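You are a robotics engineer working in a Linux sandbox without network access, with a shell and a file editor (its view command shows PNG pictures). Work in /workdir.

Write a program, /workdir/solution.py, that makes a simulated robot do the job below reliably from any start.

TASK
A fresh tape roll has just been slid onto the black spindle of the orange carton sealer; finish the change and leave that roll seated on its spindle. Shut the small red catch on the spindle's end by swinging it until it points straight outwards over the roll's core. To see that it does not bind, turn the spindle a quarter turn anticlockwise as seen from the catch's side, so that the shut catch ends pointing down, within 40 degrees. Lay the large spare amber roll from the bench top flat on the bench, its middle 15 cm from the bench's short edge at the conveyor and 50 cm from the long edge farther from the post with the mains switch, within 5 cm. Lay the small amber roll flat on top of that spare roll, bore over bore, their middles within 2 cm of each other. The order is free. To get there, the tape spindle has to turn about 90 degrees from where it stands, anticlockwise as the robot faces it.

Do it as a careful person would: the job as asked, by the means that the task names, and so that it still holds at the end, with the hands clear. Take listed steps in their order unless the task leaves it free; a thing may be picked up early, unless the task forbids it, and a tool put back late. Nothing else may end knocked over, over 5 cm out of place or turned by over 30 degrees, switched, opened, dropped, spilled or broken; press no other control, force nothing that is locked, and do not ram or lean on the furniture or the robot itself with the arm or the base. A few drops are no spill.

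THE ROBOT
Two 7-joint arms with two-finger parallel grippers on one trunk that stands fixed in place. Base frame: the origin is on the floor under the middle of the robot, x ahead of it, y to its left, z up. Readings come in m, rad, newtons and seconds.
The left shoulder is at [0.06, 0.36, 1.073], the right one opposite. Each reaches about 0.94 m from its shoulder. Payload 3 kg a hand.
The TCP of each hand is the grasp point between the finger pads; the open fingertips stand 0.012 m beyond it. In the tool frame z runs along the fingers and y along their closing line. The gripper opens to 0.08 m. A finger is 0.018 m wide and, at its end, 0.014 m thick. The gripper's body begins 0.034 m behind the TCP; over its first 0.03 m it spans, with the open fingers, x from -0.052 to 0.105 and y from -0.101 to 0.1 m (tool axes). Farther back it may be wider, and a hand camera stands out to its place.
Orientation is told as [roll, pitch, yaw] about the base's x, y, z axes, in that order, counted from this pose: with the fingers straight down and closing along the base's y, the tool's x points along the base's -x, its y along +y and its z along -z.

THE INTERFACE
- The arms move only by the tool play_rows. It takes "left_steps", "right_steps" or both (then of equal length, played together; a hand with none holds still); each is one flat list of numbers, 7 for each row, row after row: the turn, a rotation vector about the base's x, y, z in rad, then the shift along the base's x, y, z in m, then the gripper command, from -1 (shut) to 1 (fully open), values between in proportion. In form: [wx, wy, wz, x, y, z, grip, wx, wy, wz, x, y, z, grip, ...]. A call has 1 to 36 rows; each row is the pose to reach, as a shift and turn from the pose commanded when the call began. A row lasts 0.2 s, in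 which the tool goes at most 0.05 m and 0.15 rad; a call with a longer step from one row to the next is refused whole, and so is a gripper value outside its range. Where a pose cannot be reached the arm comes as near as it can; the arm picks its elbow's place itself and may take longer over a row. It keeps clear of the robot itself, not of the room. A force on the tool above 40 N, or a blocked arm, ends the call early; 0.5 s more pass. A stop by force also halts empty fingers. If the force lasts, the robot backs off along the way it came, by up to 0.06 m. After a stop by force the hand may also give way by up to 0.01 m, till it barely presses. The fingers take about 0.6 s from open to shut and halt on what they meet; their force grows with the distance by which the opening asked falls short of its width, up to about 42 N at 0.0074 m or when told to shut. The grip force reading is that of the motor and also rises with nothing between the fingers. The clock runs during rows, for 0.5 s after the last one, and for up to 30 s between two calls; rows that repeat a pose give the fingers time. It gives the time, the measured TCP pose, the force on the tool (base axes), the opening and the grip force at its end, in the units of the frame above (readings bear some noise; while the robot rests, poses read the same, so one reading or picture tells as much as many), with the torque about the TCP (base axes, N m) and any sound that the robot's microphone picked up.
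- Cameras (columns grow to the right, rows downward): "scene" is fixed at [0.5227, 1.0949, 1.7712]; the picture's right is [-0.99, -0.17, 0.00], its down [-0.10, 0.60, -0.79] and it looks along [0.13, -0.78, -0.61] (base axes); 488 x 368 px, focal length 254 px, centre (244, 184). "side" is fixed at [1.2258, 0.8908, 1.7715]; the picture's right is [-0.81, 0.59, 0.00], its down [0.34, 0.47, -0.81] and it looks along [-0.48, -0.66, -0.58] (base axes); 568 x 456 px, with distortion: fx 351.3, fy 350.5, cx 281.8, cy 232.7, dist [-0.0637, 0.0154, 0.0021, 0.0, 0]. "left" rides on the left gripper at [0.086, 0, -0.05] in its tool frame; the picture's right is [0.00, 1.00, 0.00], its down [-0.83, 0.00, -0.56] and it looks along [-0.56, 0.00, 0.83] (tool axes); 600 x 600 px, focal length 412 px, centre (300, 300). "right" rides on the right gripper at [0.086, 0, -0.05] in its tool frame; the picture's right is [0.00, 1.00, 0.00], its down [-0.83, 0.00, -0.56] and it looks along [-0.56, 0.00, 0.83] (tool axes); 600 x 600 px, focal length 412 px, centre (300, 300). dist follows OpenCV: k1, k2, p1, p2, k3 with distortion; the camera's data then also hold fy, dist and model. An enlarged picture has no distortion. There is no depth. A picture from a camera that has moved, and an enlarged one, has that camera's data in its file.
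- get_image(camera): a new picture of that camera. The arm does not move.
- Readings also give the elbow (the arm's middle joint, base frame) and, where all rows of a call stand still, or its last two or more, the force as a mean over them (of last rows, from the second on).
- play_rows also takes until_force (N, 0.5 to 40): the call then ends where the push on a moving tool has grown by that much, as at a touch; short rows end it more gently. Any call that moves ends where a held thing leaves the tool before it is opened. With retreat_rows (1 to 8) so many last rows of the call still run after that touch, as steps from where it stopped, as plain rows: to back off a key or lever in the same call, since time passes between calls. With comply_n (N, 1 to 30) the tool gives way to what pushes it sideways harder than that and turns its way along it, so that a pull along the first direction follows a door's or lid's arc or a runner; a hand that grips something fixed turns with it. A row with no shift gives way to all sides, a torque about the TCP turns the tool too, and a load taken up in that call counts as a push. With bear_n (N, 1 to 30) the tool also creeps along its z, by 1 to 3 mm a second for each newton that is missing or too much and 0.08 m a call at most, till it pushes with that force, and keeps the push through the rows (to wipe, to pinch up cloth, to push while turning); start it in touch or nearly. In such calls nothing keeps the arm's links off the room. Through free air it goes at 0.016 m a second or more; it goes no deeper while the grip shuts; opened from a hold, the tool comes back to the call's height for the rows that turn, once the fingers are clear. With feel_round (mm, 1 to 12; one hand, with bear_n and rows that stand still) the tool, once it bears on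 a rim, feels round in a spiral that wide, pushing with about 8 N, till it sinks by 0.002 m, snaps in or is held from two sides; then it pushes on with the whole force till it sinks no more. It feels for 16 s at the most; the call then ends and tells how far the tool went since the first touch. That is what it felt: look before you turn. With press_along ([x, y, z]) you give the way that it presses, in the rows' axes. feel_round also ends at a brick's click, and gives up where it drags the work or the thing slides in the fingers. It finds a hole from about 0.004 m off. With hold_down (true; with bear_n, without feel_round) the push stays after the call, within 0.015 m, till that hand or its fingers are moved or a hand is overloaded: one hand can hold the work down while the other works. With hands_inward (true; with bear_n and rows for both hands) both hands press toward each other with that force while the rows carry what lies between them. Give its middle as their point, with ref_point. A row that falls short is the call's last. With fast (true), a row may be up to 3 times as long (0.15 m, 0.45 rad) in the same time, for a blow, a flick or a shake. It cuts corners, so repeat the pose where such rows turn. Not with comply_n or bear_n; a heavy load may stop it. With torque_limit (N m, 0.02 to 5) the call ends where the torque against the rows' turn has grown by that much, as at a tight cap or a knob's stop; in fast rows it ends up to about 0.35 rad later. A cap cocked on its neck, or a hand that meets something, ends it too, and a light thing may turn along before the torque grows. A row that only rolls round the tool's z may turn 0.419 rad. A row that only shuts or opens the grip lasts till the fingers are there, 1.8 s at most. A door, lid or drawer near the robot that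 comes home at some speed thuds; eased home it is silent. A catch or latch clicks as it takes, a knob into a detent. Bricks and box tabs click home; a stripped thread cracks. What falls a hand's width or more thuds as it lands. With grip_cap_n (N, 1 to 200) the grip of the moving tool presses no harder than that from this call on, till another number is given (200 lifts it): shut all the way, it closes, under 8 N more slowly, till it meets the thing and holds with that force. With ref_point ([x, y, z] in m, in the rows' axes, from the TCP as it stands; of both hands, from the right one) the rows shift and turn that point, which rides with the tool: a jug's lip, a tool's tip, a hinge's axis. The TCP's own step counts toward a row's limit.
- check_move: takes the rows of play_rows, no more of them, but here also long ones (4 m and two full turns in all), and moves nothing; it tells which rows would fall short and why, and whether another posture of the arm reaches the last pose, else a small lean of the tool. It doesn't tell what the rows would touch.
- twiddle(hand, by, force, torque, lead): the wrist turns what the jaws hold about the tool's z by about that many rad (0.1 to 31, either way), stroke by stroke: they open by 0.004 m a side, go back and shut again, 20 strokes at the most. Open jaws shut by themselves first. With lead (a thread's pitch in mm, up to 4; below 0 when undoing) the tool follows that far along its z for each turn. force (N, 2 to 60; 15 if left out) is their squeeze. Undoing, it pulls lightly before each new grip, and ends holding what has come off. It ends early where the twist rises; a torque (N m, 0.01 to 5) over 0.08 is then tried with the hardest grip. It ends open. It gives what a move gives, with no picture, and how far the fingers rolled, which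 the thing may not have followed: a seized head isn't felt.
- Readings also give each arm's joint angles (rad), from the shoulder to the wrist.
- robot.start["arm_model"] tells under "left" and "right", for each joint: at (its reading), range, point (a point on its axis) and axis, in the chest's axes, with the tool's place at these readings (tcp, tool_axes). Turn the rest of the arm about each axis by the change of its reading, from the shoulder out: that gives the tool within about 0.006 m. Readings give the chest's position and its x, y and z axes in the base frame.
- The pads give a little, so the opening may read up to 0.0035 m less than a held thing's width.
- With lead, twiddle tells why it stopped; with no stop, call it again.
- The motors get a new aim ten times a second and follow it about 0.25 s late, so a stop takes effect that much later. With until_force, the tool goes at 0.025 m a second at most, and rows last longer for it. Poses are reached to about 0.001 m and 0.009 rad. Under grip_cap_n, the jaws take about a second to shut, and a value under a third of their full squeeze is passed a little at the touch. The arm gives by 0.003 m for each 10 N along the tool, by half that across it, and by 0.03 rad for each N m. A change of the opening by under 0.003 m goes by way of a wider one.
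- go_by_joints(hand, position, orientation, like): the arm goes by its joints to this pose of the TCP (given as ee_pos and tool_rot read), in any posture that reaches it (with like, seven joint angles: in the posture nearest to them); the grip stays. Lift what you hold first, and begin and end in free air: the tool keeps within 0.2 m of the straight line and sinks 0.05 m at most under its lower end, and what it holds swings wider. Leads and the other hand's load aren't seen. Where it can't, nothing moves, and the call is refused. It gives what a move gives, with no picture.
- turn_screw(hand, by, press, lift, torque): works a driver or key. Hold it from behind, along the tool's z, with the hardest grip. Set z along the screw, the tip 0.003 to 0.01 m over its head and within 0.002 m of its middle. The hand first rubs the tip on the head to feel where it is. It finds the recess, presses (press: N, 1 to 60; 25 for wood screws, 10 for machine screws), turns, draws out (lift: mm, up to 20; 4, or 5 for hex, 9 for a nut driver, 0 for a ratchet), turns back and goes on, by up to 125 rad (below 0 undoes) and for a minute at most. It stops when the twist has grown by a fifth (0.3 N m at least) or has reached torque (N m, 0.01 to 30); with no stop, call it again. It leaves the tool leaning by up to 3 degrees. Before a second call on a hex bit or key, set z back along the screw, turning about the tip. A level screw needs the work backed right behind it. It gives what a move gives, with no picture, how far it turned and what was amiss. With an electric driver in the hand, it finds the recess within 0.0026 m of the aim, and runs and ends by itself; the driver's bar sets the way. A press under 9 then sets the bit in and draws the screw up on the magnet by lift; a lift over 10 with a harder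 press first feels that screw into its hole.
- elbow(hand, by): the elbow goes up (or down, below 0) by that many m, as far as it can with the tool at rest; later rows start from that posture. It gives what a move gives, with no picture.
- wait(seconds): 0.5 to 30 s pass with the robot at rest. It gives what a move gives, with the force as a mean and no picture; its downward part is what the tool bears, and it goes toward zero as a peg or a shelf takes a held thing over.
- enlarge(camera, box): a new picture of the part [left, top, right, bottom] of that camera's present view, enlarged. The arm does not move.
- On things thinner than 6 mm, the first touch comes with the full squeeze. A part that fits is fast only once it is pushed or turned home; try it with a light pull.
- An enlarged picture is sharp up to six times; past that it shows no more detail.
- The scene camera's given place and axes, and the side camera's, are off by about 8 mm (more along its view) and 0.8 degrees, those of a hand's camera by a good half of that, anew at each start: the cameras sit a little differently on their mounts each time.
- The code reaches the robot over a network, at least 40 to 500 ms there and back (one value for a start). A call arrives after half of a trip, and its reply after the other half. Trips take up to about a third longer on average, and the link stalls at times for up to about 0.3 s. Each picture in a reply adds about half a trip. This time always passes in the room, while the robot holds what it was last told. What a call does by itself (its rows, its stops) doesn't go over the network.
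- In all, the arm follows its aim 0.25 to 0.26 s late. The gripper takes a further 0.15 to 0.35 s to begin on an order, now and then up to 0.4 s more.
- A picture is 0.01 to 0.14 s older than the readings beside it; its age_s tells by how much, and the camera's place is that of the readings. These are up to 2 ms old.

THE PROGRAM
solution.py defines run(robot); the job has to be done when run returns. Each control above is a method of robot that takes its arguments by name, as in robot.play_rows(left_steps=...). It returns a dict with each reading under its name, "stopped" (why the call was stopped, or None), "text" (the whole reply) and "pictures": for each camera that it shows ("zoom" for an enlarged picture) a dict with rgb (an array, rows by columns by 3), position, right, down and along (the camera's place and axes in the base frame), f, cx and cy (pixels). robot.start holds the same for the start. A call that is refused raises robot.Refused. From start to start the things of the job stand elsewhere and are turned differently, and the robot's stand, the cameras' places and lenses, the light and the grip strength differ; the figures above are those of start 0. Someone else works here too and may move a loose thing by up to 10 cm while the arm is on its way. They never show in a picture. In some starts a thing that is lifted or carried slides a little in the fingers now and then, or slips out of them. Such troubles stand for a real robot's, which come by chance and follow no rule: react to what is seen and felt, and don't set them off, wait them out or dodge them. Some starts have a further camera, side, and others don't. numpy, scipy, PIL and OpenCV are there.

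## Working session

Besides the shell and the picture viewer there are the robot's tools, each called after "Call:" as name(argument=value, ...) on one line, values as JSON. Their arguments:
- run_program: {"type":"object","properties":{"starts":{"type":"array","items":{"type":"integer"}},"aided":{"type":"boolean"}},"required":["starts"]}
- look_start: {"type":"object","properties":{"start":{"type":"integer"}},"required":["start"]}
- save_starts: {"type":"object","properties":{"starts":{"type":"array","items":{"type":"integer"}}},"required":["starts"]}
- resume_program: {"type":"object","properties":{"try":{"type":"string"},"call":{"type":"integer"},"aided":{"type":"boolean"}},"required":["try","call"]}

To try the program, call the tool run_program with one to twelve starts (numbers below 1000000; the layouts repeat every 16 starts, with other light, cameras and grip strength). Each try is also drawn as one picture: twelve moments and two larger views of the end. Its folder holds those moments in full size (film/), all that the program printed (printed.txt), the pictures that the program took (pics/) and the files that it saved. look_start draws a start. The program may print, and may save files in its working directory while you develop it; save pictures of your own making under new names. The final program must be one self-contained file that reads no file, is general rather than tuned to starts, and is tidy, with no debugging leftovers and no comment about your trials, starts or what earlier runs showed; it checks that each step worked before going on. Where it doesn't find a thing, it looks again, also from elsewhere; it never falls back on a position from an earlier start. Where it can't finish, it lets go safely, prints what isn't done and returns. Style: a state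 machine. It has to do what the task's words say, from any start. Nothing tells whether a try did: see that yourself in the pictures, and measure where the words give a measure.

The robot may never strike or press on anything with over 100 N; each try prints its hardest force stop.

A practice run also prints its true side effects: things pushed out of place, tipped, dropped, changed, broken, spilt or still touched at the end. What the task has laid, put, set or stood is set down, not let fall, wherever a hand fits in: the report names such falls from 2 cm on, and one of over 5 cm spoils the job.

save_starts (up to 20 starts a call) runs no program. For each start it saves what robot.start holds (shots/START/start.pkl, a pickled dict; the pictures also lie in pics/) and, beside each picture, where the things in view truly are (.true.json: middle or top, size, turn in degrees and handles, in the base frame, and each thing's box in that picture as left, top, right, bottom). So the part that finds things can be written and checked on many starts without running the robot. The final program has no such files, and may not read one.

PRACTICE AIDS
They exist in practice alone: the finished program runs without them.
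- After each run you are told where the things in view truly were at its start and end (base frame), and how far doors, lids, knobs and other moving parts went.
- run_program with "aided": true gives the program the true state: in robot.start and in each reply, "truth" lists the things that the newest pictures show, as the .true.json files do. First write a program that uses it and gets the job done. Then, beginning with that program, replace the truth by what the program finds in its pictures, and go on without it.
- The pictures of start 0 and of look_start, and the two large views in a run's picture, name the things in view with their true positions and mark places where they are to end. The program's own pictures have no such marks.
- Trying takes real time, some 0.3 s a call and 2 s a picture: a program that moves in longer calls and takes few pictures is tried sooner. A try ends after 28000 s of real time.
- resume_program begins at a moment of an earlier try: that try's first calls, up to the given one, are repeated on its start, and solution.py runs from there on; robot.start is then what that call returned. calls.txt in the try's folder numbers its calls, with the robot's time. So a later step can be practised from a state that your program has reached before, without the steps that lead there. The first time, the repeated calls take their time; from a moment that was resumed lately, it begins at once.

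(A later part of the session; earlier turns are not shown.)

Call:
run_program(starts=[433452,444573,455694,466815,477936,489064,500189,511311], aided=false)

```text
start 433452: the program ran to its end; ended at 264 s after 116 calls; force stops 0; side effects: none; picture: runs/040_start433452/film.png
truly, at the start (base frame, m): tape roll catch middle [0.775, -0.409, 1.318], turned to 100.0 degrees (shut 0.0, open 120.0); tape spindle middle [0.824, -0.429, 1.311], turned to 0.0 degrees (shut 0.0, open 360.0); spare machine tape roll middle [0.633, 0.437, 0.74], turned -61.0 degrees; hand tape roll middle [0.614, 0.685, 0.74], turned -92.0 degrees; mains isolator middle [0.267, 0.02, 1.125], turned to 45.0 degrees (shut -45.0, open 45.0)
truly, at the end (base frame, m): tape roll catch middle [0.775, -0.43, 1.281], turned to 0.0 degrees (shut 0.0, open 120.0); tape spindle middle [0.824, -0.429, 1.311], turned to 91.8 degrees (shut 0.0, open 360.0); spare machine tape roll middle [0.878, 0.418, 0.74], turned -56.0 degrees; hand tape roll middle [0.877, 0.419, 0.788], turned -91.0 degrees; large tape roll middle [0.823, -0.43, 1.309], turned 90.0 degrees; pressure wheel middle [0.676, -0.466, 0.946], turned to 0.0 degrees (shut 0.0, open 360.0); steel roller middle [0.804, 0.23, 0.691], turned to 0.0 degrees (shut 0.0, open 360.0); pressure wheel middle [0.676, -0.586, 0.946], turned to 0.0 degrees (shut 0.0, open 360.0); steel roller middle [0.804, 0.165, 0.691], turned to 0.0 degrees (shut 0.0, open 360.0)
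truly, parts that move: tape roll catch turns from 0 (shut) to 120 (open) degrees: 100 at the start, -0 to 100.4 on the way, 0 at the end; tape spindle turns from 0 (shut) to 360 (open) degrees: 0 at the start, 0 to 91.8 on the way, 91.8 at the end; mains isolator turns from -45 (shut) to 45 (open) degrees: 45 at the start, 45 to 45 on the way, 45 at the end; pressure wheel turns from 0 (shut) to 360 (open) degrees: 0 at the start, 0 to 0 on the way, 0 at the end; pressure wheel turns from 0 (shut) to 360 (open) degrees: 0 at the start, 0 to 0 on the way, 0 at the end; sprung roller arm slides from 0 (shut) to 20 (open) mm: -0 at the start, -0 to -0 on the way, -0 at the end; tape applying roller turns from 0 (shut) to 360 (open) degrees: 0 at the start, 0 to 0 on the way, 0 at the end; pressure wheel turns from 0 (shut) to 360 (open) degrees: 0 at the start, 0 to 0 on the way, 0 at the end

start 444573: the program ran to its end; ended at 252 s after 117 calls; force stops 0; side effects: none; picture: runs/040_start444573/film.png
truly, at the start (base frame, m): tape roll catch middle [0.775, -0.409, 1.318], turned to 100.0 degrees (shut 0.0, open 120.0); tape spindle middle [0.824, -0.429, 1.311], turned to 0.0 degrees (shut 0.0, open 360.0); spare machine tape roll middle [0.721, 0.423, 0.74], turned -3.0 degrees; hand tape roll middle [0.758, 0.695, 0.74], turned -173.0 degrees; mains isolator middle [0.267, 0.02, 1.125], turned to 45.0 degrees (shut -45.0, open 45.0); large tape roll middle [0.823, -0.429, 1.309], turned 90.0 degrees
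truly, at the end (base frame, m): tape roll catch middle [0.775, -0.429, 1.281], turned to 0.2 degrees (shut 0.0, open 120.0); tape spindle middle [0.824, -0.429, 1.311], turned to 90.2 degrees (shut 0.0, open 360.0); spare machine tape roll middle [0.878, 0.416, 0.74], turned -3.0 degrees; hand tape roll middle [0.88, 0.417, 0.788], turned -174.0 degrees; large tape roll middle [0.823, -0.43, 1.309], turned 90.0 degrees; pressure wheel middle [0.676, -0.466, 0.946], turned to 0.0 degrees (shut 0.0, open 360.0); steel roller middle [0.804, 0.23, 0.691], turned to 0.0 degrees (shut 0.0, open 360.0); sprung roller arm middle [0.816, -0.536, 0.99], slid to -0.0 (shut 0.0, open 0.02); pressure wheel middle [0.676, -0.586, 0.946], turned to 0.0 degrees (shut 0.0, open 360.0); steel roller middle [0.804, 0.165, 0.691], turned to 0.0 degrees (shut 0.0, open 360.0)
truly, parts that move: tape roll catch turns from 0 (shut) to 120 (open) degrees: 100 at the start, -0 to 100.2 on the way, 0.2 at the end; tape spindle turns from 0 (shut) to 360 (open) degrees: 0 at the start, 0 to 90.2 on the way, 90.2 at the end; mains isolator turns from -45 (shut) to 45 (open) degrees: 45 at the start, 45 to 45 on the way, 45 at the end; pressure wheel turns from 0 (shut) to 360 (open) degrees: 0 at the start, 0 to 0 on the way, 0 at the end; pressure wheel turns from 0 (shut) to 360 (open) degrees: 0 at the start, 0 to 0 on the way, 0 at the end; sprung roller arm slides from 0 (shut) to 20 (open) mm: -0 at the start, -0 to -0 on the way, -0 at the end; tape applying roller turns from 0 (shut) to 360 (open) degrees: 0 at the start, 0 to 0 on the way, 0 at the end; pressure wheel turns from 0 (shut) to 360 (open) degrees: 0 at the start, 0 to 0 on the way, 0 at the end

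start 455694: the program ran to its end; ended at 296 s after 118 calls; force stops 1, the hardest at 40 N; side effects: none; picture: runs/040_start455694/film.png
truly, at the start (base frame, m): tape roll catch middle [0.775, -0.409, 1.318], turned to 100.0 degrees (shut 0.0, open 120.0); tape spindle middle [0.824, -0.429, 1.311], turned to 0.0 degrees (shut 0.0, open 360.0); spare machine tape roll middle [0.595, 0.398, 0.74], turned -35.0 degrees; hand tape roll middle [0.576, 0.666, 0.74], turned 92.0 degrees; mains isolator middle [0.267, 0.02, 1.125], turned to 45.0 degrees (shut -45.0, open 45.0)
truly, at the end (base frame, m): tape roll catch middle [0.775, -0.43, 1.281], turned to 0.1 degrees (shut 0.0, open 120.0); tape spindle middle [0.824, -0.429, 1.311], turned to 90.6 degrees (shut 0.0, open 360.0); spare machine tape roll middle [0.88, 0.416, 0.74], turned -23.0 degrees; hand tape roll middle [0.88, 0.416, 0.788], turned 98.0 degrees; large tape roll middle [0.823, -0.43, 1.309], turned 90.0 degrees; pressure wheel middle [0.676, -0.466, 0.946], turned to 0.0 degrees (shut 0.0, open 360.0); steel roller middle [0.804, 0.23, 0.691], turned to 0.0 degrees (shut 0.0, open 360.0); pressure wheel middle [0.676, -0.586, 0.946], turned to 0.0 degrees (shut 0.0, open 360.0); tape applying roller middle [0.819, -0.546, 0.976], turned to 0.0 degrees (shut 0.0, open 360.0); steel roller middle [0.804, 0.165, 0.691], turned to 0.0 degrees (shut 0.0, open 360.0)
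truly, parts that move: tape roll catch turns from 0 (shut) to 120 (open) degrees: 100 at the start, 0 to 101.4 on the way, 0.1 at the end; tape spindle turns from 0 (shut) to 360 (open) degrees: 0 at the start, 0 to 90.6 on the way, 90.6 at the end; mains isolator turns from -45 (shut) to 45 (open) degrees: 45 at the start, 45 to 45 on the way, 45 at the end; pressure wheel turns from 0 (shut) to 360 (open) degrees: 0 at the start, 0 to 0 on the way, 0 at the end; pressure wheel turns from 0 (shut) to 360 (open) degrees: 0 at the start, 0 to 0 on the way, 0 at the end; tape applying roller turns from 0 (shut) to 360 (open) degrees: 0 at the start, 0 to 0 on the way, 0 at the end; sprung roller arm slides from 0 (shut) to 20 (open) mm: -0 at the start, -0 to -0 on the way, -0 at the end; pressure wheel turns from 0 (shut) to 360 (open) degrees: 0 at the start, 0 to 0 on the way, 0 at the end

start 466815: the program ran to its end; ended at 239 s after 119 calls; force stops 0; side effects: none; picture: runs/040_start466815/film.png
truly, at the start (base frame, m): tape roll catch middle [0.775, -0.408, 1.318], turned to 100.0 degrees (shut 0.0, open 120.0); tape spindle middle [0.824, -0.429, 1.311], turned to 0.0 degrees (shut 0.0, open 360.0); spare machine tape roll middle [0.612, 0.368, 0.74], turned -104.0 degrees; hand tape roll middle [0.539, 0.618, 0.74], turned 70.0 degrees; mains isolator middle [0.267, 0.02, 1.125], turned to 45.0 degrees (shut -45.0, open 45.0)
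truly, at the end (base frame, m): tape roll catch middle [0.775, -0.429, 1.281], turned to -0.0 degrees (shut 0.0, open 120.0); tape spindle middle [0.824, -0.429, 1.311], turned to 89.3 degrees (shut 0.0, open 360.0); spare machine tape roll middle [0.876, 0.417, 0.74], turned -103.0 degrees; hand tape roll middle [0.875, 0.419, 0.788], turned 96.0 degrees; large tape roll middle [0.823, -0.429, 1.309], turned 90.0 degrees; pressure wheel middle [0.676, -0.466, 0.946], turned to 0.0 degrees (shut 0.0, open 360.0); steel roller middle [0.804, 0.23, 0.691], turned to 0.0 degrees (shut 0.0, open 360.0); sprung roller arm middle [0.816, -0.536, 0.99], slid to -0.0 (shut 0.0, open 0.02); tape applying roller middle [0.819, -0.545, 0.976], turned to 0.0 degrees (shut 0.0, open 360.0); steel roller middle [0.804, 0.165, 0.691], turned to 0.0 degrees (shut 0.0, open 360.0)
truly, parts that move: tape roll catch turns from 0 (shut) to 120 (open) degrees: 100 at the start, -0 to 100.4 on the way, -0 at the end; tape spindle turns from 0 (shut) to 360 (open) degrees: 0 at the start, -0.1 to 89.3 on the way, 89.3 at the end; mains isolator turns from -45 (shut) to 45 (open) degrees: 45 at the start, 45 to 45 on the way, 45 at the end; pressure wheel turns from 0 (shut) to 360 (open) degrees: 0 at the start, 0 to 0 on the way, 0 at the end; pressure wheel turns from 0 (shut) to 360 (open) degrees: 0 at the start, 0 to 0 on the way, 0 at the end; sprung roller arm slides from 0 (shut) to 20 (open) mm: -0 at the start, -0 to -0 on the way, -0 at the end; pressure wheel turns from 0 (shut) to 360 (open) degrees: 0 at the start, 0 to 0 on the way, 0 at the end; tape applying roller turns from 0 (shut) to 360 (open) degrees: 0 at the start, 0 to 0 on the way, 0 at the end

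start 477936: the program ran to its end; ended at 238 s after 120 calls; force stops 0; side effects: none; picture: runs/040_start477936/film.png
truly, at the start (base frame, m): tape roll catch middle [0.775, -0.358, 1.318], turned to 100.0 degrees (shut 0.0, open 120.0); tape spindle middle [0.824, -0.379, 1.311], turned to 0.0 degrees (shut 0.0, open 360.0); spare machine tape roll middle [0.635, 0.425, 0.74], turned -23.0 degrees; hand tape roll middle [0.666, 0.633, 0.74], turned -2.0 degrees; mains isolator middle [0.267, 0.07, 1.125], turned to 45.0 degrees (shut -45.0, open 45.0)
truly, at the end (base frame, m): tape roll catch middle [0.775, -0.379, 1.281], turned to 0.1 degrees (shut 0.0, open 120.0); tape spindle middle [0.824, -0.379, 1.311], turned to 89.8 degrees (shut 0.0, open 360.0); spare machine tape roll middle [0.879, 0.468, 0.74], turned -24.0 degrees; hand tape roll middle [0.878, 0.468, 0.788], turned 2.0 degrees; large tape roll middle [0.823, -0.379, 1.309], turned 90.0 degrees; pressure wheel middle [0.676, -0.416, 0.946], turned to 0.0 degrees (shut 0.0, open 360.0); steel roller middle [0.804, 0.28, 0.691], turned to 0.0 degrees (shut 0.0, open 360.0); pressure wheel middle [0.676, -0.535, 0.946], turned to 0.0 degrees (shut 0.0, open 360.0); steel roller middle [0.804, 0.215, 0.691], turned to 0.0 degrees (shut 0.0, open 360.0)
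truly, parts that move: tape roll catch turns from 0 (shut) to 120 (open) degrees: 100 at the start, -0 to 101.7 on the way, 0.1 at the end; tape spindle turns from 0 (shut) to 360 (open) degrees: 0 at the start, 0 to 89.8 on the way, 89.8 at the end; mains isolator turns from -45 (shut) to 45 (open) degrees: 45 at the start, 45 to 45 on the way, 45 at the end; pressure wheel turns from 0 (shut) to 360 (open) degrees: 0 at the start, 0 to 0 on the way, 0 at the end; pressure wheel turns from 0 (shut) to 360 (open) degrees: 0 at the start, 0 to 0 on the way, 0 at the end; sprung roller arm slides from 0 (shut) to 20 (open) mm: -0 at the start, -0 to -0 on the way, -0 at the end; tape applying roller turns from 0 (shut) to 360 (open) degrees: 0 at the start, 0 to 0 on the way, 0 at the end; pressure wheel turns from 0 (shut) to 360 (open) degrees: 0 at the start, 0 to 0 on the way, 0 at the end

start 489064: the program ran to its end; ended at 267 s after 118 calls; force stops 0; side effects: none; picture: runs/040_start489064/film.png
truly, at the start (base frame, m): tape roll catch middle [0.775, -0.408, 1.318], turned to 100.0 degrees (shut 0.0, open 120.0); tape spindle middle [0.824, -0.429, 1.311], turned to 0.0 degrees (shut 0.0, open 360.0); spare machine tape roll middle [0.66, 0.484, 0.74], turned -35.0 degrees; hand tape roll middle [0.613, 0.731, 0.74], turned -135.0 degrees; mains isolator middle [0.267, 0.02, 1.125], turned to 45.0 degrees (shut -45.0, open 45.0)
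truly, at the end (base frame, m): tape roll catch middle [0.775, -0.429, 1.281], turned to 0.0 degrees (shut 0.0, open 120.0); tape spindle middle [0.824, -0.429, 1.311], turned to 90.4 degrees (shut 0.0, open 360.0); spare machine tape roll middle [0.877, 0.416, 0.74], turned -35.0 degrees; hand tape roll middle [0.877, 0.416, 0.788], turned -130.0 degrees; large tape roll middle [0.823, -0.429, 1.309], turned 90.0 degrees; pressure wheel middle [0.676, -0.466, 0.946], turned to 0.0 degrees (shut 0.0, open 360.0); steel roller middle [0.804, 0.23, 0.691], turned to 0.0 degrees (shut 0.0, open 360.0); pressure wheel middle [0.676, -0.585, 0.946], turned to 0.0 degrees (shut 0.0, open 360.0); steel roller middle [0.804, 0.165, 0.691], turned to 0.0 degrees (shut 0.0, open 360.0)
truly, parts that move: tape roll catch turns from 0 (shut) to 120 (open) degrees: 100 at the start, -0 to 100.6 on the way, 0 at the end; tape spindle turns from 0 (shut) to 360 (open) degrees: 0 at the start, 0 to 90.4 on the way, 90.4 at the end; mains isolator turns from -45 (shut) to 45 (open) degrees: 45 at the start, 45 to 45 on the way, 45 at the end; pressure wheel turns from 0 (shut) to 360 (open) degrees: 0 at the start, 0 to 0 on the way, 0 at the end; pressure wheel turns from 0 (shut) to 360 (open) degrees: 0 at the start, 0 to 0 on the way, 0 at the end; sprung roller arm slides from 0 (shut) to 20 (open) mm: -0 at the start, -0 to -0 on the way, -0 at the end; tape applying roller turns from 0 (shut) to 360 (open) degrees: 0 at the start, 0 to 0 on the way, 0 at the end; pressure wheel turns from 0 (shut) to 360 (open) degrees: 0 at the start, 0 to 0 on the way, 0 at the end

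start 500189: the program ran to its end; ended at 235 s after 117 calls; force stops 0; side effects: none; picture: runs/040_start500189/film.png
truly, at the start (base frame, m): tape roll catch middle [0.775, -0.408, 1.318], turned to 100.0 degrees (shut 0.0, open 120.0); tape spindle middle [0.824, -0.429, 1.311], turned to 0.0 degrees (shut 0.0, open 360.0); spare machine tape roll middle [0.721, 0.423, 0.74], turned -3.0 degrees; hand tape roll middle [0.758, 0.695, 0.74], turned -173.0 degrees
truly, at the end (base frame, m): tape roll catch middle [0.775, -0.428, 1.281], turned to 0.0 degrees (shut 0.0, open 120.0); tape spindle middle [0.824, -0.429, 1.311], turned to 88.2 degrees (shut 0.0, open 360.0); spare machine tape roll middle [0.876, 0.416, 0.74], turned -2.0 degrees; hand tape roll middle [0.877, 0.414, 0.788], turned -172.0 degrees; large tape roll middle [0.823, -0.429, 1.309], turned 90.0 degrees; pressure wheel middle [0.676, -0.466, 0.946], turned to 0.0 degrees (shut 0.0, open 360.0); steel roller middle [0.804, 0.23, 0.691], turned to 0.0 degrees (shut 0.0, open 360.0); pressure wheel middle [0.676, -0.585, 0.946], turned to 0.0 degrees (shut 0.0, open 360.0); steel roller middle [0.804, 0.165, 0.691], turned to 0.0 degrees (shut 0.0, open 360.0)
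truly, parts that move: tape roll catch turns from 0 (shut) to 120 (open) degrees: 100 at the start, -0 to 100 on the way, 0 at the end; tape spindle turns from 0 (shut) to 360 (open) degrees: 0 at the start, 0 to 88.2 on the way, 88.2 at the end; pressure wheel turns from 0 (shut) to 360 (open) degrees: 0 at the start, 0 to 0 on the way, 0 at the end; pressure wheel turns from 0 (shut) to 360 (open) degrees: 0 at the start, 0 to 0 on the way, 0 at the end; sprung roller arm slides from 0 (shut) to 20 (open) mm: -0 at the start, -0 to -0 on the way, -0 at the end; tape applying roller turns from 0 (shut) to 360 (open) degrees: 0 at the start, 0 to 0 on the way, 0 at the end; pressure wheel turns from 0 (shut) to 360 (open) degrees: 0 at the start, 0 to 0 on the way, 0 at the end; pressure wheel turns from 0 (shut) to 360 (open) degrees: 0 at the start, 0 to 0 on the way, 0 at the end

start 511311: the program ran to its end; ended at 256 s after 121 calls; force stops 0; side effects: none; picture: runs/040_start511311/film.png
truly, at the start (base frame, m): tape roll catch middle [0.775, -0.409, 1.318], turned to 100.0 degrees (shut 0.0, open 120.0); tape spindle middle [0.824, -0.429, 1.311], turned to 0.0 degrees (shut 0.0, open 360.0); spare machine tape roll middle [0.612, 0.368, 0.74], turned -104.0 degrees; hand tape roll middle [0.539, 0.618, 0.74], turned 70.0 degrees; mains isolator middle [0.267, 0.02, 1.125], turned to 45.0 degrees (shut -45.0, open 45.0)
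truly, at the end (base frame, m): tape roll catch middle [0.775, -0.43, 1.281], turned to 0.0 degrees (shut 0.0, open 120.0); tape spindle middle [0.824, -0.429, 1.311], turned to 90.3 degrees (shut 0.0, open 360.0); spare machine tape roll middle [0.881, 0.415, 0.74], turned -99.0 degrees; hand tape roll middle [0.88, 0.415, 0.788], turned -58.0 degrees; large tape roll middle [0.823, -0.43, 1.309], turned 90.0 degrees; pressure wheel middle [0.676, -0.466, 0.946], turned to 0.0 degrees (shut 0.0, open 360.0); steel roller middle [0.804, 0.23, 0.691], turned to 0.0 degrees (shut 0.0, open 360.0); pressure wheel middle [0.676, -0.586, 0.946], turned to 0.0 degrees (shut 0.0, open 360.0); tape applying roller middle [0.819, -0.546, 0.976], turned to 0.0 degrees (shut 0.0, open 360.0); steel roller middle [0.804, 0.165, 0.691], turned to 0.0 degrees (shut 0.0, open 360.0)
truly, parts that move: tape roll catch turns from 0 (shut) to 120 (open) degrees: 100 at the start, 0 to 100 on the way, 0 at the end; tape spindle turns from 0 (shut) to 360 (open) degrees: 0 at the start, 0 to 90.3 on the way, 90.3 at the end; mains isolator turns from -45 (shut) to 45 (open) degrees: 45 at the start, 45 to 45 on the way, 45 at the end; pressure wheel turns from 0 (shut) to 360 (open) degrees: 0 at the start, 0 to 0 on the way, 0 at the end; pressure wheel turns from 0 (shut) to 360 (open) degrees: 0 at the start, 0 to 0 on the way, 0 at the end; tape applying roller turns from 0 (shut) to 360 (open) degrees: 0 at the start, 0 to 0 on the way, 0 at the end; sprung roller arm slides from 0 (shut) to 20 (open) mm: -0 at the start, -0 to -0 on the way, -0 at the end; pressure wheel turns from 0 (shut) to 360 (open) degrees: 0 at the start, 0 to 0 on the way, 0 at the end
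```

```bash
cd /workdir && ls runs/040_start455694 runs/040_start455694/pics | head -80 && cat runs/040_start455694/printed.txt && cut -c1-200 runs/040_start455694/calls.txt
```

```text
runs/040_start455694:
calls.txt
film
film.png
pics
printed.txt
solution.py

runs/040_start455694/pics:
000_left.json
000_left.png
000_right.json
000_right.png
000_scene.json
000_scene.png
000_side.json
000_side.png
007_right.json
007_right.png
009_right.json
009_right.png
012_right.json
012_right.png
014_right.json
014_right.png
017_right.json
017_right.png
019_right.json
019_right.png
022_right.json
022_right.png
025_right.json
025_right.png
041_right.json
041_right.png
044_right.json
044_right.png
061_right.json
061_right.png
063_right.json
063_right.png
067_left.json
067_left.png
070_left.json
070_left.png
072_left.json
072_left.png
075_left.json
075_left.png
077_left.json
077_left.png
080_left.json
080_left.png
082_left.json
082_left.png
085_left.json
085_left.png
089_left.json
089_left.png
093_left.json
093_left.png
098_left.json
098_left.png
104_left.json
104_left.png
106_left.json
106_left.png
114_left.json
114_left.png
116_left.json
116_left.png
120_left.json
120_left.png
124_left.json
124_left.png
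129_left.json
129_left.png
132_left.json
132_left.png
135_left.json
1 3.4 s play_rows
2 6.8 s play_rows
3 10.9 s go_by_joints
4 12.3 s play_rows
5 12.8 s get_image
6 16.7 s play_rows
7 17.2 s get_image
8 21.2 s play_rows
9 21.7 s get_image
10 25.9 s play_rows
11 26.4 s get_image
12 32.5 s play_rows
13 33.0 s get_image
14 37.3 s play_rows
15 37.8 s get_image
16 40.8 s play_rows
17 41.6 s get_image
18 46.6 s play_rows
19 47.0 s get_image
20 50.3 s play_rows
21 53.5 s play_rows
22 55.7 s play_rows
23 57.5 s play_rows
24 59.2 s play_rows
25 61.1 s play_rows
26 62.5 s play_rows
27 67.3 s play_rows
28 69.4 s play_rows
29 71.2 s play_rows
30 74.3 s play_rows
31 74.9 s get_image
32 79.9 s play_rows
33 80.3 s get_image
34 84.2 s play_rows
35 87.3 s play_rows
36 89.5 s play_rows
37 91.5 s play_rows
38 93.3 s play_rows
39 99.9 s play_rows
40 101.3 s play_rows
41 105.6 s play_rows
42 107.8 s play_rows
43 109.7 s play_rows
44 113.1 s play_rows
45 113.7 s get_image
46 118.7 s play_rows
47 119.2 s get_image
48 121.6 s play_rows
49 124.3 s play_rows
50 124.8 s get_image
51 131.1 s play_rows
52 131.7 s get_image
53 135.4 s play_rows
54 135.8 s get_image
55 139.5 s play_rows
56 139.9 s get_image
57 144.8 s play_rows
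58 145.3 s get_image
59 148.2 s play_rows
60 148.6 s get_image
61 156.2 s play_rows
62 156.7 s get_image
63 162.6 s go_by_joints
64 163.1 s get_image
65 168.2 s play_rows
66 172.8 s play_rows
67 173.4 s get_image
68 175.6 s play_rows
69 178.2 s play_rows
70 178.7 s get_image
71 181.1 s play_rows
72 183.1 s play_rows
73 185.1 s play_rows
74 186.5 s play_rows
75 187.0 s get_image
76 192.6 s play_rows
77 197.8 s play_rows
78 203.1 s play_rows
79 203.6 s get_image
80 205.5 s play_rows
81 206.0 s get_image
82 208.0 s play_rows
83 209.4 s play_rows
84 212.0 s play_rows
85 215.0 s play_rows
86 217.7 s play_rows
87 221.3 s play_rows
88 221.8 s get_image
89 226.1 s go_by_joints
90 226.7 s get_image
91 232.6 s play_rows
92 237.2 s play_rows
93 237.7 s get_image
94 239.8 s play_rows
95 242.4 s play_rows
96 242.9 s get_image
97 245.5 s play_rows
98 247.7 s play_rows
99 249.9 s play_rows
100 251.3 s play_rows
101 251.8 s get_image
102 254.1 s play_rows
103 254.6 s get_image
104 260.5 s play_rows
105 266.0 s play_rows
106 266.6 s get_image
107 270.1 s play_rows
108 270.5 s get_image
109 275.9 s play_rows
110 280.8 s play_rows
111 281.3 s get_image
112 283.9 s play_rows
113 285.3 s play_rows
114 287.6 s play_rows
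115 290.6 s play_rows
116 293.0 s play_rows
117 295.0 s play_rows
118 295.5 s get_image
```

View /workdir/runs/040_start455694/film.png

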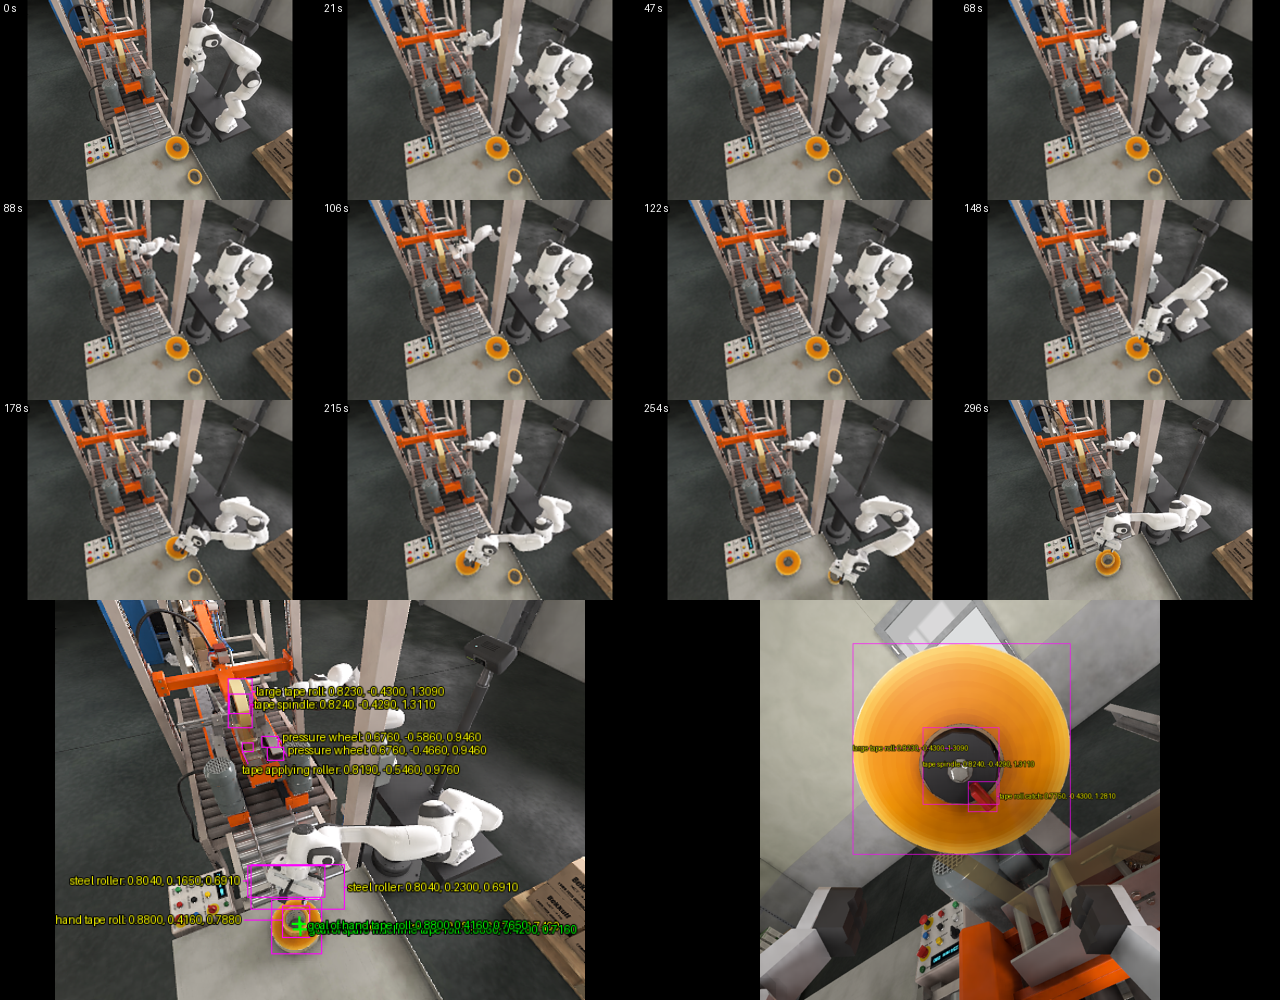

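```bash
cd /workdir && cat dev/build.sh && wc -l dev/part*.py && cat dev/part2.py
```

```text
#!/bin/bash
cd /workdir/dev
cat part1.py part1b.py part2.py part3.py > ../solution.py
if [ "$1" = debug ]; then cat debug.py >> ../solution.py; echo "SKIP_SPINDLE = False" >> ../solution.py; fi
if [ "$1" = rolls ]; then cat debug.py >> ../solution.py; echo "SKIP_SPINDLE = True" >> ../solution.py; fi
cd ..; python3 -c "import solution"
  411 dev/part1.py
   77 dev/part1b.py
  297 dev/part2.py
  357 dev/part3.py
 1142 total


# -------------------------------------------------------------------------------------- arms

class Setback(Exception):
    """A step did not work out."""


class Arm:
    """An arm with its gripper and its camera."""

    ROW_SHIFT = 0.025
    ROW_TURN = 0.1
    GUARDED_ROW_SHIFT = 0.005
    ROWS_PER_CALL = 28
    WRIST_BEHIND_TCP = 0.207
    WRIST_ASIDE = 0.088
    EASY_STRETCH = 0.695
    MOST_STRETCH = 0.705
    GIVE_PER_NEWTON = 0.00015

    def __init__(self, robot, side):
        self.robot, self.side = robot, side
        model = robot.start["arm_model"][side]
        self.shoulder = np.add(robot.start["chest position"], model["point"][0])
        self.wrist_range = model["range"][6]
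        self.wrist_sense = np.sign(np.dot(model["axis"][6], model["tool_axes"][2]))
        self.mount = np.zeros(6)
        self._read(robot.start)
        self.opening = min(self.gap, FULL_GAP)

    def _read(self, reply):
        self.position = np.array(reply[f"{self.side}_ee_pos"])
        angles = reply[f"{self.side}_tool_rot"]
        self.axes = Rotation.from_euler("xyz", angles).as_matrix() @ FINGERS_DOWN
        self.force = np.array(reply[f"{self.side}_ft_force"])
        self.gap = reply[f"{self.side}_finger_gap"]
        self.squeeze = reply[f"{self.side}_finger_force"]
        self.joints = np.array(reply[f"{self.side}_joint angles"])
        return not reply["stopped"]

    def _play(self, poses, **options):
        steps = []
        for position, axes in poses:
            steps += [*Rotation.from_matrix(axes @ self.axes.T).as_rotvec(),
                      *(position - self.position), 2 * self.opening / FULL_GAP - 1]
        steps = {f"{self.side}_steps": [float(value) for value in steps]}
        return self._read(self.robot.play_rows(**steps, **options))

    def follow(self, path, length, angle, guard=None):
        """Follow path(share) -> (position, axes); False if a push of guard newtons ends it."""
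        options = {"until_force": guard} if guard else {}
        shift = self.GUARDED_ROW_SHIFT if guard else self.ROW_SHIFT
        rows = int(max(length / shift, abs(angle) / self.ROW_TURN)) + 1
        shares = np.arange(1, rows + 1) / rows
        for part in np.array_split(shares, (rows - 1) // self.ROWS_PER_CALL + 1):
            poses = [path(share) for share in part]
            if not self._play(poses + poses[-1:], **options):
                return False
            position, axes = poses[-1]
            if (norm(position - self.position) > 0.012
                    or Rotation.from_matrix(axes @ self.axes.T).magnitude() > 0.045):
                raise Setback(f"the {self.side} arm does not reach its aim")
        return True

    def move(self, position, axes=None, guard=None):
        """Go straight to a pose, rolling the way that the wrist's range allows."""
        start, start_axes = self.position, self.axes
        axes = start_axes if axes is None else axes
        change = Rotation.from_matrix(start_axes.T @ axes).as_quat()
        roll = wrap(2 * np.arctan2(change[2], change[3]))
        roll = min((roll, roll - np.copysign(2 * np.pi, roll)), key=lambda option: abs(
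            self.joints[6] + self.wrist_sense * option - np.mean(self.wrist_range)))
        lean = Rotation.from_matrix(axes @ (start_axes @ turn(roll * UP)).T).as_rotvec()

        def path(share):
            return (start + share * (position - start),
                    turn(share * lean) @ start_axes @ turn(share * roll * UP))

        return self.follow(path, norm(position - start), abs(roll) + norm(lean), guard)

    def go(self, position, axes=None, guard=None):
        """Move along a way that ought to be free."""
        if not self.move(position, axes, guard):
            raise Setback(f"the {self.side} hand was stopped on its way")

    def swing(self, centre, rotation, guard):
        """Turn the hand about a point; False if a push of guard newtons ends it."""
        arm, axes = self.position - centre, self.axes

        def path(share):
            return centre + turn(share * rotation) @ arm, turn(share * rotation) @ axes

        return self.follow(path, norm(np.cross(rotation, arm)), norm(rotation), guard)

    def change_posture(self, position, axes, joints):
        """Go to a pose through free air, if possible in a posture like these joint angles.

        The shoulder has two settings for each posture; the nearer one swings the hand less.
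        """
        twin = [wrap(joints[0] + np.pi), -joints[1], wrap(joints[2] + np.pi), *joints[3:]]
        like = min(np.array([joints, twin]), key=lambda option: norm(option - self.joints))
        orientation = Rotation.from_matrix(axes @ FINGERS_DOWN).as_euler("xyz")
        start = self.position
        try:
            reply = self.robot.go_by_joints(hand=self.side, position=position.tolist(),
                                            orientation=orientation.tolist(), like=like.tolist())
        except self.robot.Refused:
            self.go(position, axes)
            return
        if not self._read(reply):
            self.go(start)
            raise Setback(f"the {self.side} arm met something while changing its posture")

    def set_fingers(self, opening):
        self.opening = opening
        self._play([(self.position, self.axes)] * 4)

    def shut_fingers(self, openings):
        """Close in steps, for a soft first touch, then give way to any push on the hand."""
        for opening in openings:
            self.set_fingers(opening)
        self.move(self.position + self.GIVE_PER_NEWTON * self.force)

    def stretch(self, position, axes):
        """How far the wrist is from the shoulder when the hand has this pose."""
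        span = (position - self.shoulder) @ axes
        return np.hypot(span[2] - self.WRIST_BEHIND_TCP, norm(span[:2]) - self.WRIST_ASIDE)

    def look(self):
        picture = self.robot.get_image(camera=self.side)["pictures"][self.side]
        return View(picture, self.gap, self.mount)

    def look_at(self, target, axes, distance):
        """Look at a point from this distance, or from as near there as the arm easily gets."""
        position = target - axes @ (CAMERA_PLACE + distance * CAMERA_AXES[:, 2])
        while self.stretch(position, axes) > self.EASY_STRETCH:
            position += 0.01 * unit(self.shoulder - position)
        self.go(position, axes)
        return self.look()

    def measure(self, face, viewpoints, least_agreement):
        """Look at a large roll from each (target, axes, distance) to learn the camera's mount
        and the exact place of the roll's face."""
        views = [self.look_at(*viewpoint) for viewpoint in viewpoints]
        faces = [find_large_face(view, face.normal, [face.centre], 0.04) for view in views]
        sightings = [(view, face) for view, face in zip(views, faces) if face]
        if len(sightings) < len(views) - 1:
            raise Setback("the roll is not seen well")
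        mount, face, quality = calibrate(sightings)
        if quality < least_agreement:
            raise Setback("the views of the roll disagree")
        self.mount = mount
        return face


class StateMachine:
    """Each state is a method that gives the next state, or None when the job is done.

    A setback leads to the state recover; too many of them, or too many steps, end the job.
    """

    MOST_SETBACKS = 10
    MOST_STEPS = 120

    def __init__(self, arm):
        self.arm = arm

    def run(self):
        """True if the job was done."""
        troubles = (Setback, ValueError, self.arm.robot.Refused)
        state, setbacks = self.begin, 0
        for _ in range(self.MOST_STEPS):
            try:
                state = state()
            except troubles as setback:
                print(f"{state.__name__}: {setback}")
                state, setbacks = self.recover, setbacks + 1
            if state is None:
                return True
            if setbacks > self.MOST_SETBACKS:
                break
        try:
            self.let_go()
        except troubles as setback:
            print(f"let_go: {setback}")
        return False


# ------------------------------------------------------------------------ the job at the sealer

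class SpindleJob(StateMachine):
    """Shut the catch, then turn the spindle until the catch points down."""

    FACING_AHEAD = np.array([[0.0, 0.0, 1.0], [0.0, 1.0, 0.0], [-1.0, 0.0, 0.0]])
    POSTURE = [1.3, -1.25, -1.05, 2.4, -2.55, 0.7, 1.5]
    LOOKOUTS = np.array([(0.5, -0.02, 0.24), (0.46, -0.12, 0.29), (0.46, 0.08, 0.29),
                         (0.46, -0.02, 0.39)])
    MIDDLE_ROLL = 150 * DEG
    OPENING = 0.022
    CLOSING = (0.012, 0.0085, 0.005, 0.0015)

    def __init__(self, arm):
        super().__init__(arm)
        self.face = self.spindle = None
        self.at_catch = False

    def hand_axes(self, roll, lean=0.0):
        """Pointing at the spindle, rolled anticlockwise from having the camera underneath."""
        inward = -self.face.normal
        across = unit(np.cross(UP, inward))
        facing = np.column_stack([np.cross(across, inward), across, inward])
        return facing @ turn(-roll * UP) @ turn(lean * LEFT)

    def begin(self):
        """Point the hand at the sealer."""
        self.arm.change_posture(self.arm.shoulder + self.LOOKOUTS[0],
                                self.FACING_AHEAD @ turn(0.02 * LEFT), self.POSTURE)
        return self.find_roll

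    def find_roll(self):
        for lookout in self.LOOKOUTS:
            self.arm.go(self.arm.shoulder + lookout, self.FACING_AHEAD)
            planes = self.arm.position + np.outer(np.arange(0.1, 0.5, 0.03), AHEAD)
            self.face = find_large_face(self.arm.look(), -AHEAD, planes, 0.25)
            if self.face:
                return self.measure_roll
        raise Setback("no roll is in sight on the sealer")

    def measure_roll(self):
        self.face = self.arm.measure(self.face, [
            (self.face.centre, self.hand_axes(roll * DEG, lean * DEG), distance)
            for roll, lean, distance in ((20, 0, 0.27), (50, 35, 0.25), (90, 30, 0.27),
                                         (170, 0, 0.22), (240, 0, 0.28))], 0.5)
        return self.inspect

    def inspect(self):
        """See whether the roll is seated and how the catch stands, and choose what to do."""
        views = [self.arm.look_at(self.face.centre, self.hand_axes(roll * DEG, 8 * DEG), 0.2)
                 for roll in (230, 140)]
        for view in views:
            face = find_large_face(view, self.face.normal, [self.face.centre], 0.04)
            if not face or norm(face.centre - self.face.centre) > 0.008:
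                raise Setback("the roll is not where it was on the spindle")
        self.spindle = find_catch(views, self.face)
        if not self.spindle:
            raise Setback("the catch is not seen well")
        if self.spindle.opening > 6 * DEG:
            return self.shut_catch
        if abs(self.spindle.turn_left) > 10 * DEG:
            return self.turn_spindle
        return self.withdraw

    def withdraw(self):
        self.arm.go(self.arm.position + 0.07 * self.face.normal)

    def shut_catch(self):
        self.work_catch(self.spindle.pivot, self.spindle.opening + 1 * DEG)
        return self.inspect

    def turn_spindle(self):
        self.work_catch(self.spindle.end, self.spindle.turn_left)
        return self.inspect

    def work_catch(self, centre, angle):
        """Take the catch by its fin, turn it anticlockwise about a point and let it go."""
        arm, normal = self.arm, self.spindle.normal
        pointing = self.spindle.angle - self.spindle.opening
        off_middle = wrap(2 * (pointing + (angle + np.pi) / 2 - self.MIDDLE_ROLL)) / 2
        axes = self.hand_axes(self.MIDDLE_ROLL + off_middle - angle / 2)
        hold = self.spindle.pivot + [FIN_MIDDLE, 0, FIN_GRIP_HEIGHT] @ self.spindle.catch_axes
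        arm.opening = self.OPENING
        arm.go(hold + 0.05 * normal, axes)
        self.at_catch = True
        if not arm.move(hold, axes, guard=5):
            if (arm.position - hold) @ normal > 0.007:
                raise Setback("the fingers met something before they reached the catch")
            arm.go(arm.position + 0.002 * normal)
        arm.shut_fingers(self.CLOSING)
        if not 0.0015 < arm.gap < 0.01:
            raise Setback("the fingers missed the catch")
        arm.swing(centre, angle * normal, guard=18)
        self.let_go()

    def let_go(self):
        if self.at_catch:
            self.arm.set_fingers(self.OPENING)
            self.arm.go(self.arm.position - 0.06 * self.arm.axes[:, 2])
            self.at_catch = False
        self.arm.opening = FULL_GAP

    def recover(self):
        self.let_go()
        if self.face:
            with suppress(Setback):
                self.arm.go(self.arm.shoulder + self.LOOKOUTS[0], self.FACING_AHEAD)
        return self.begin
```

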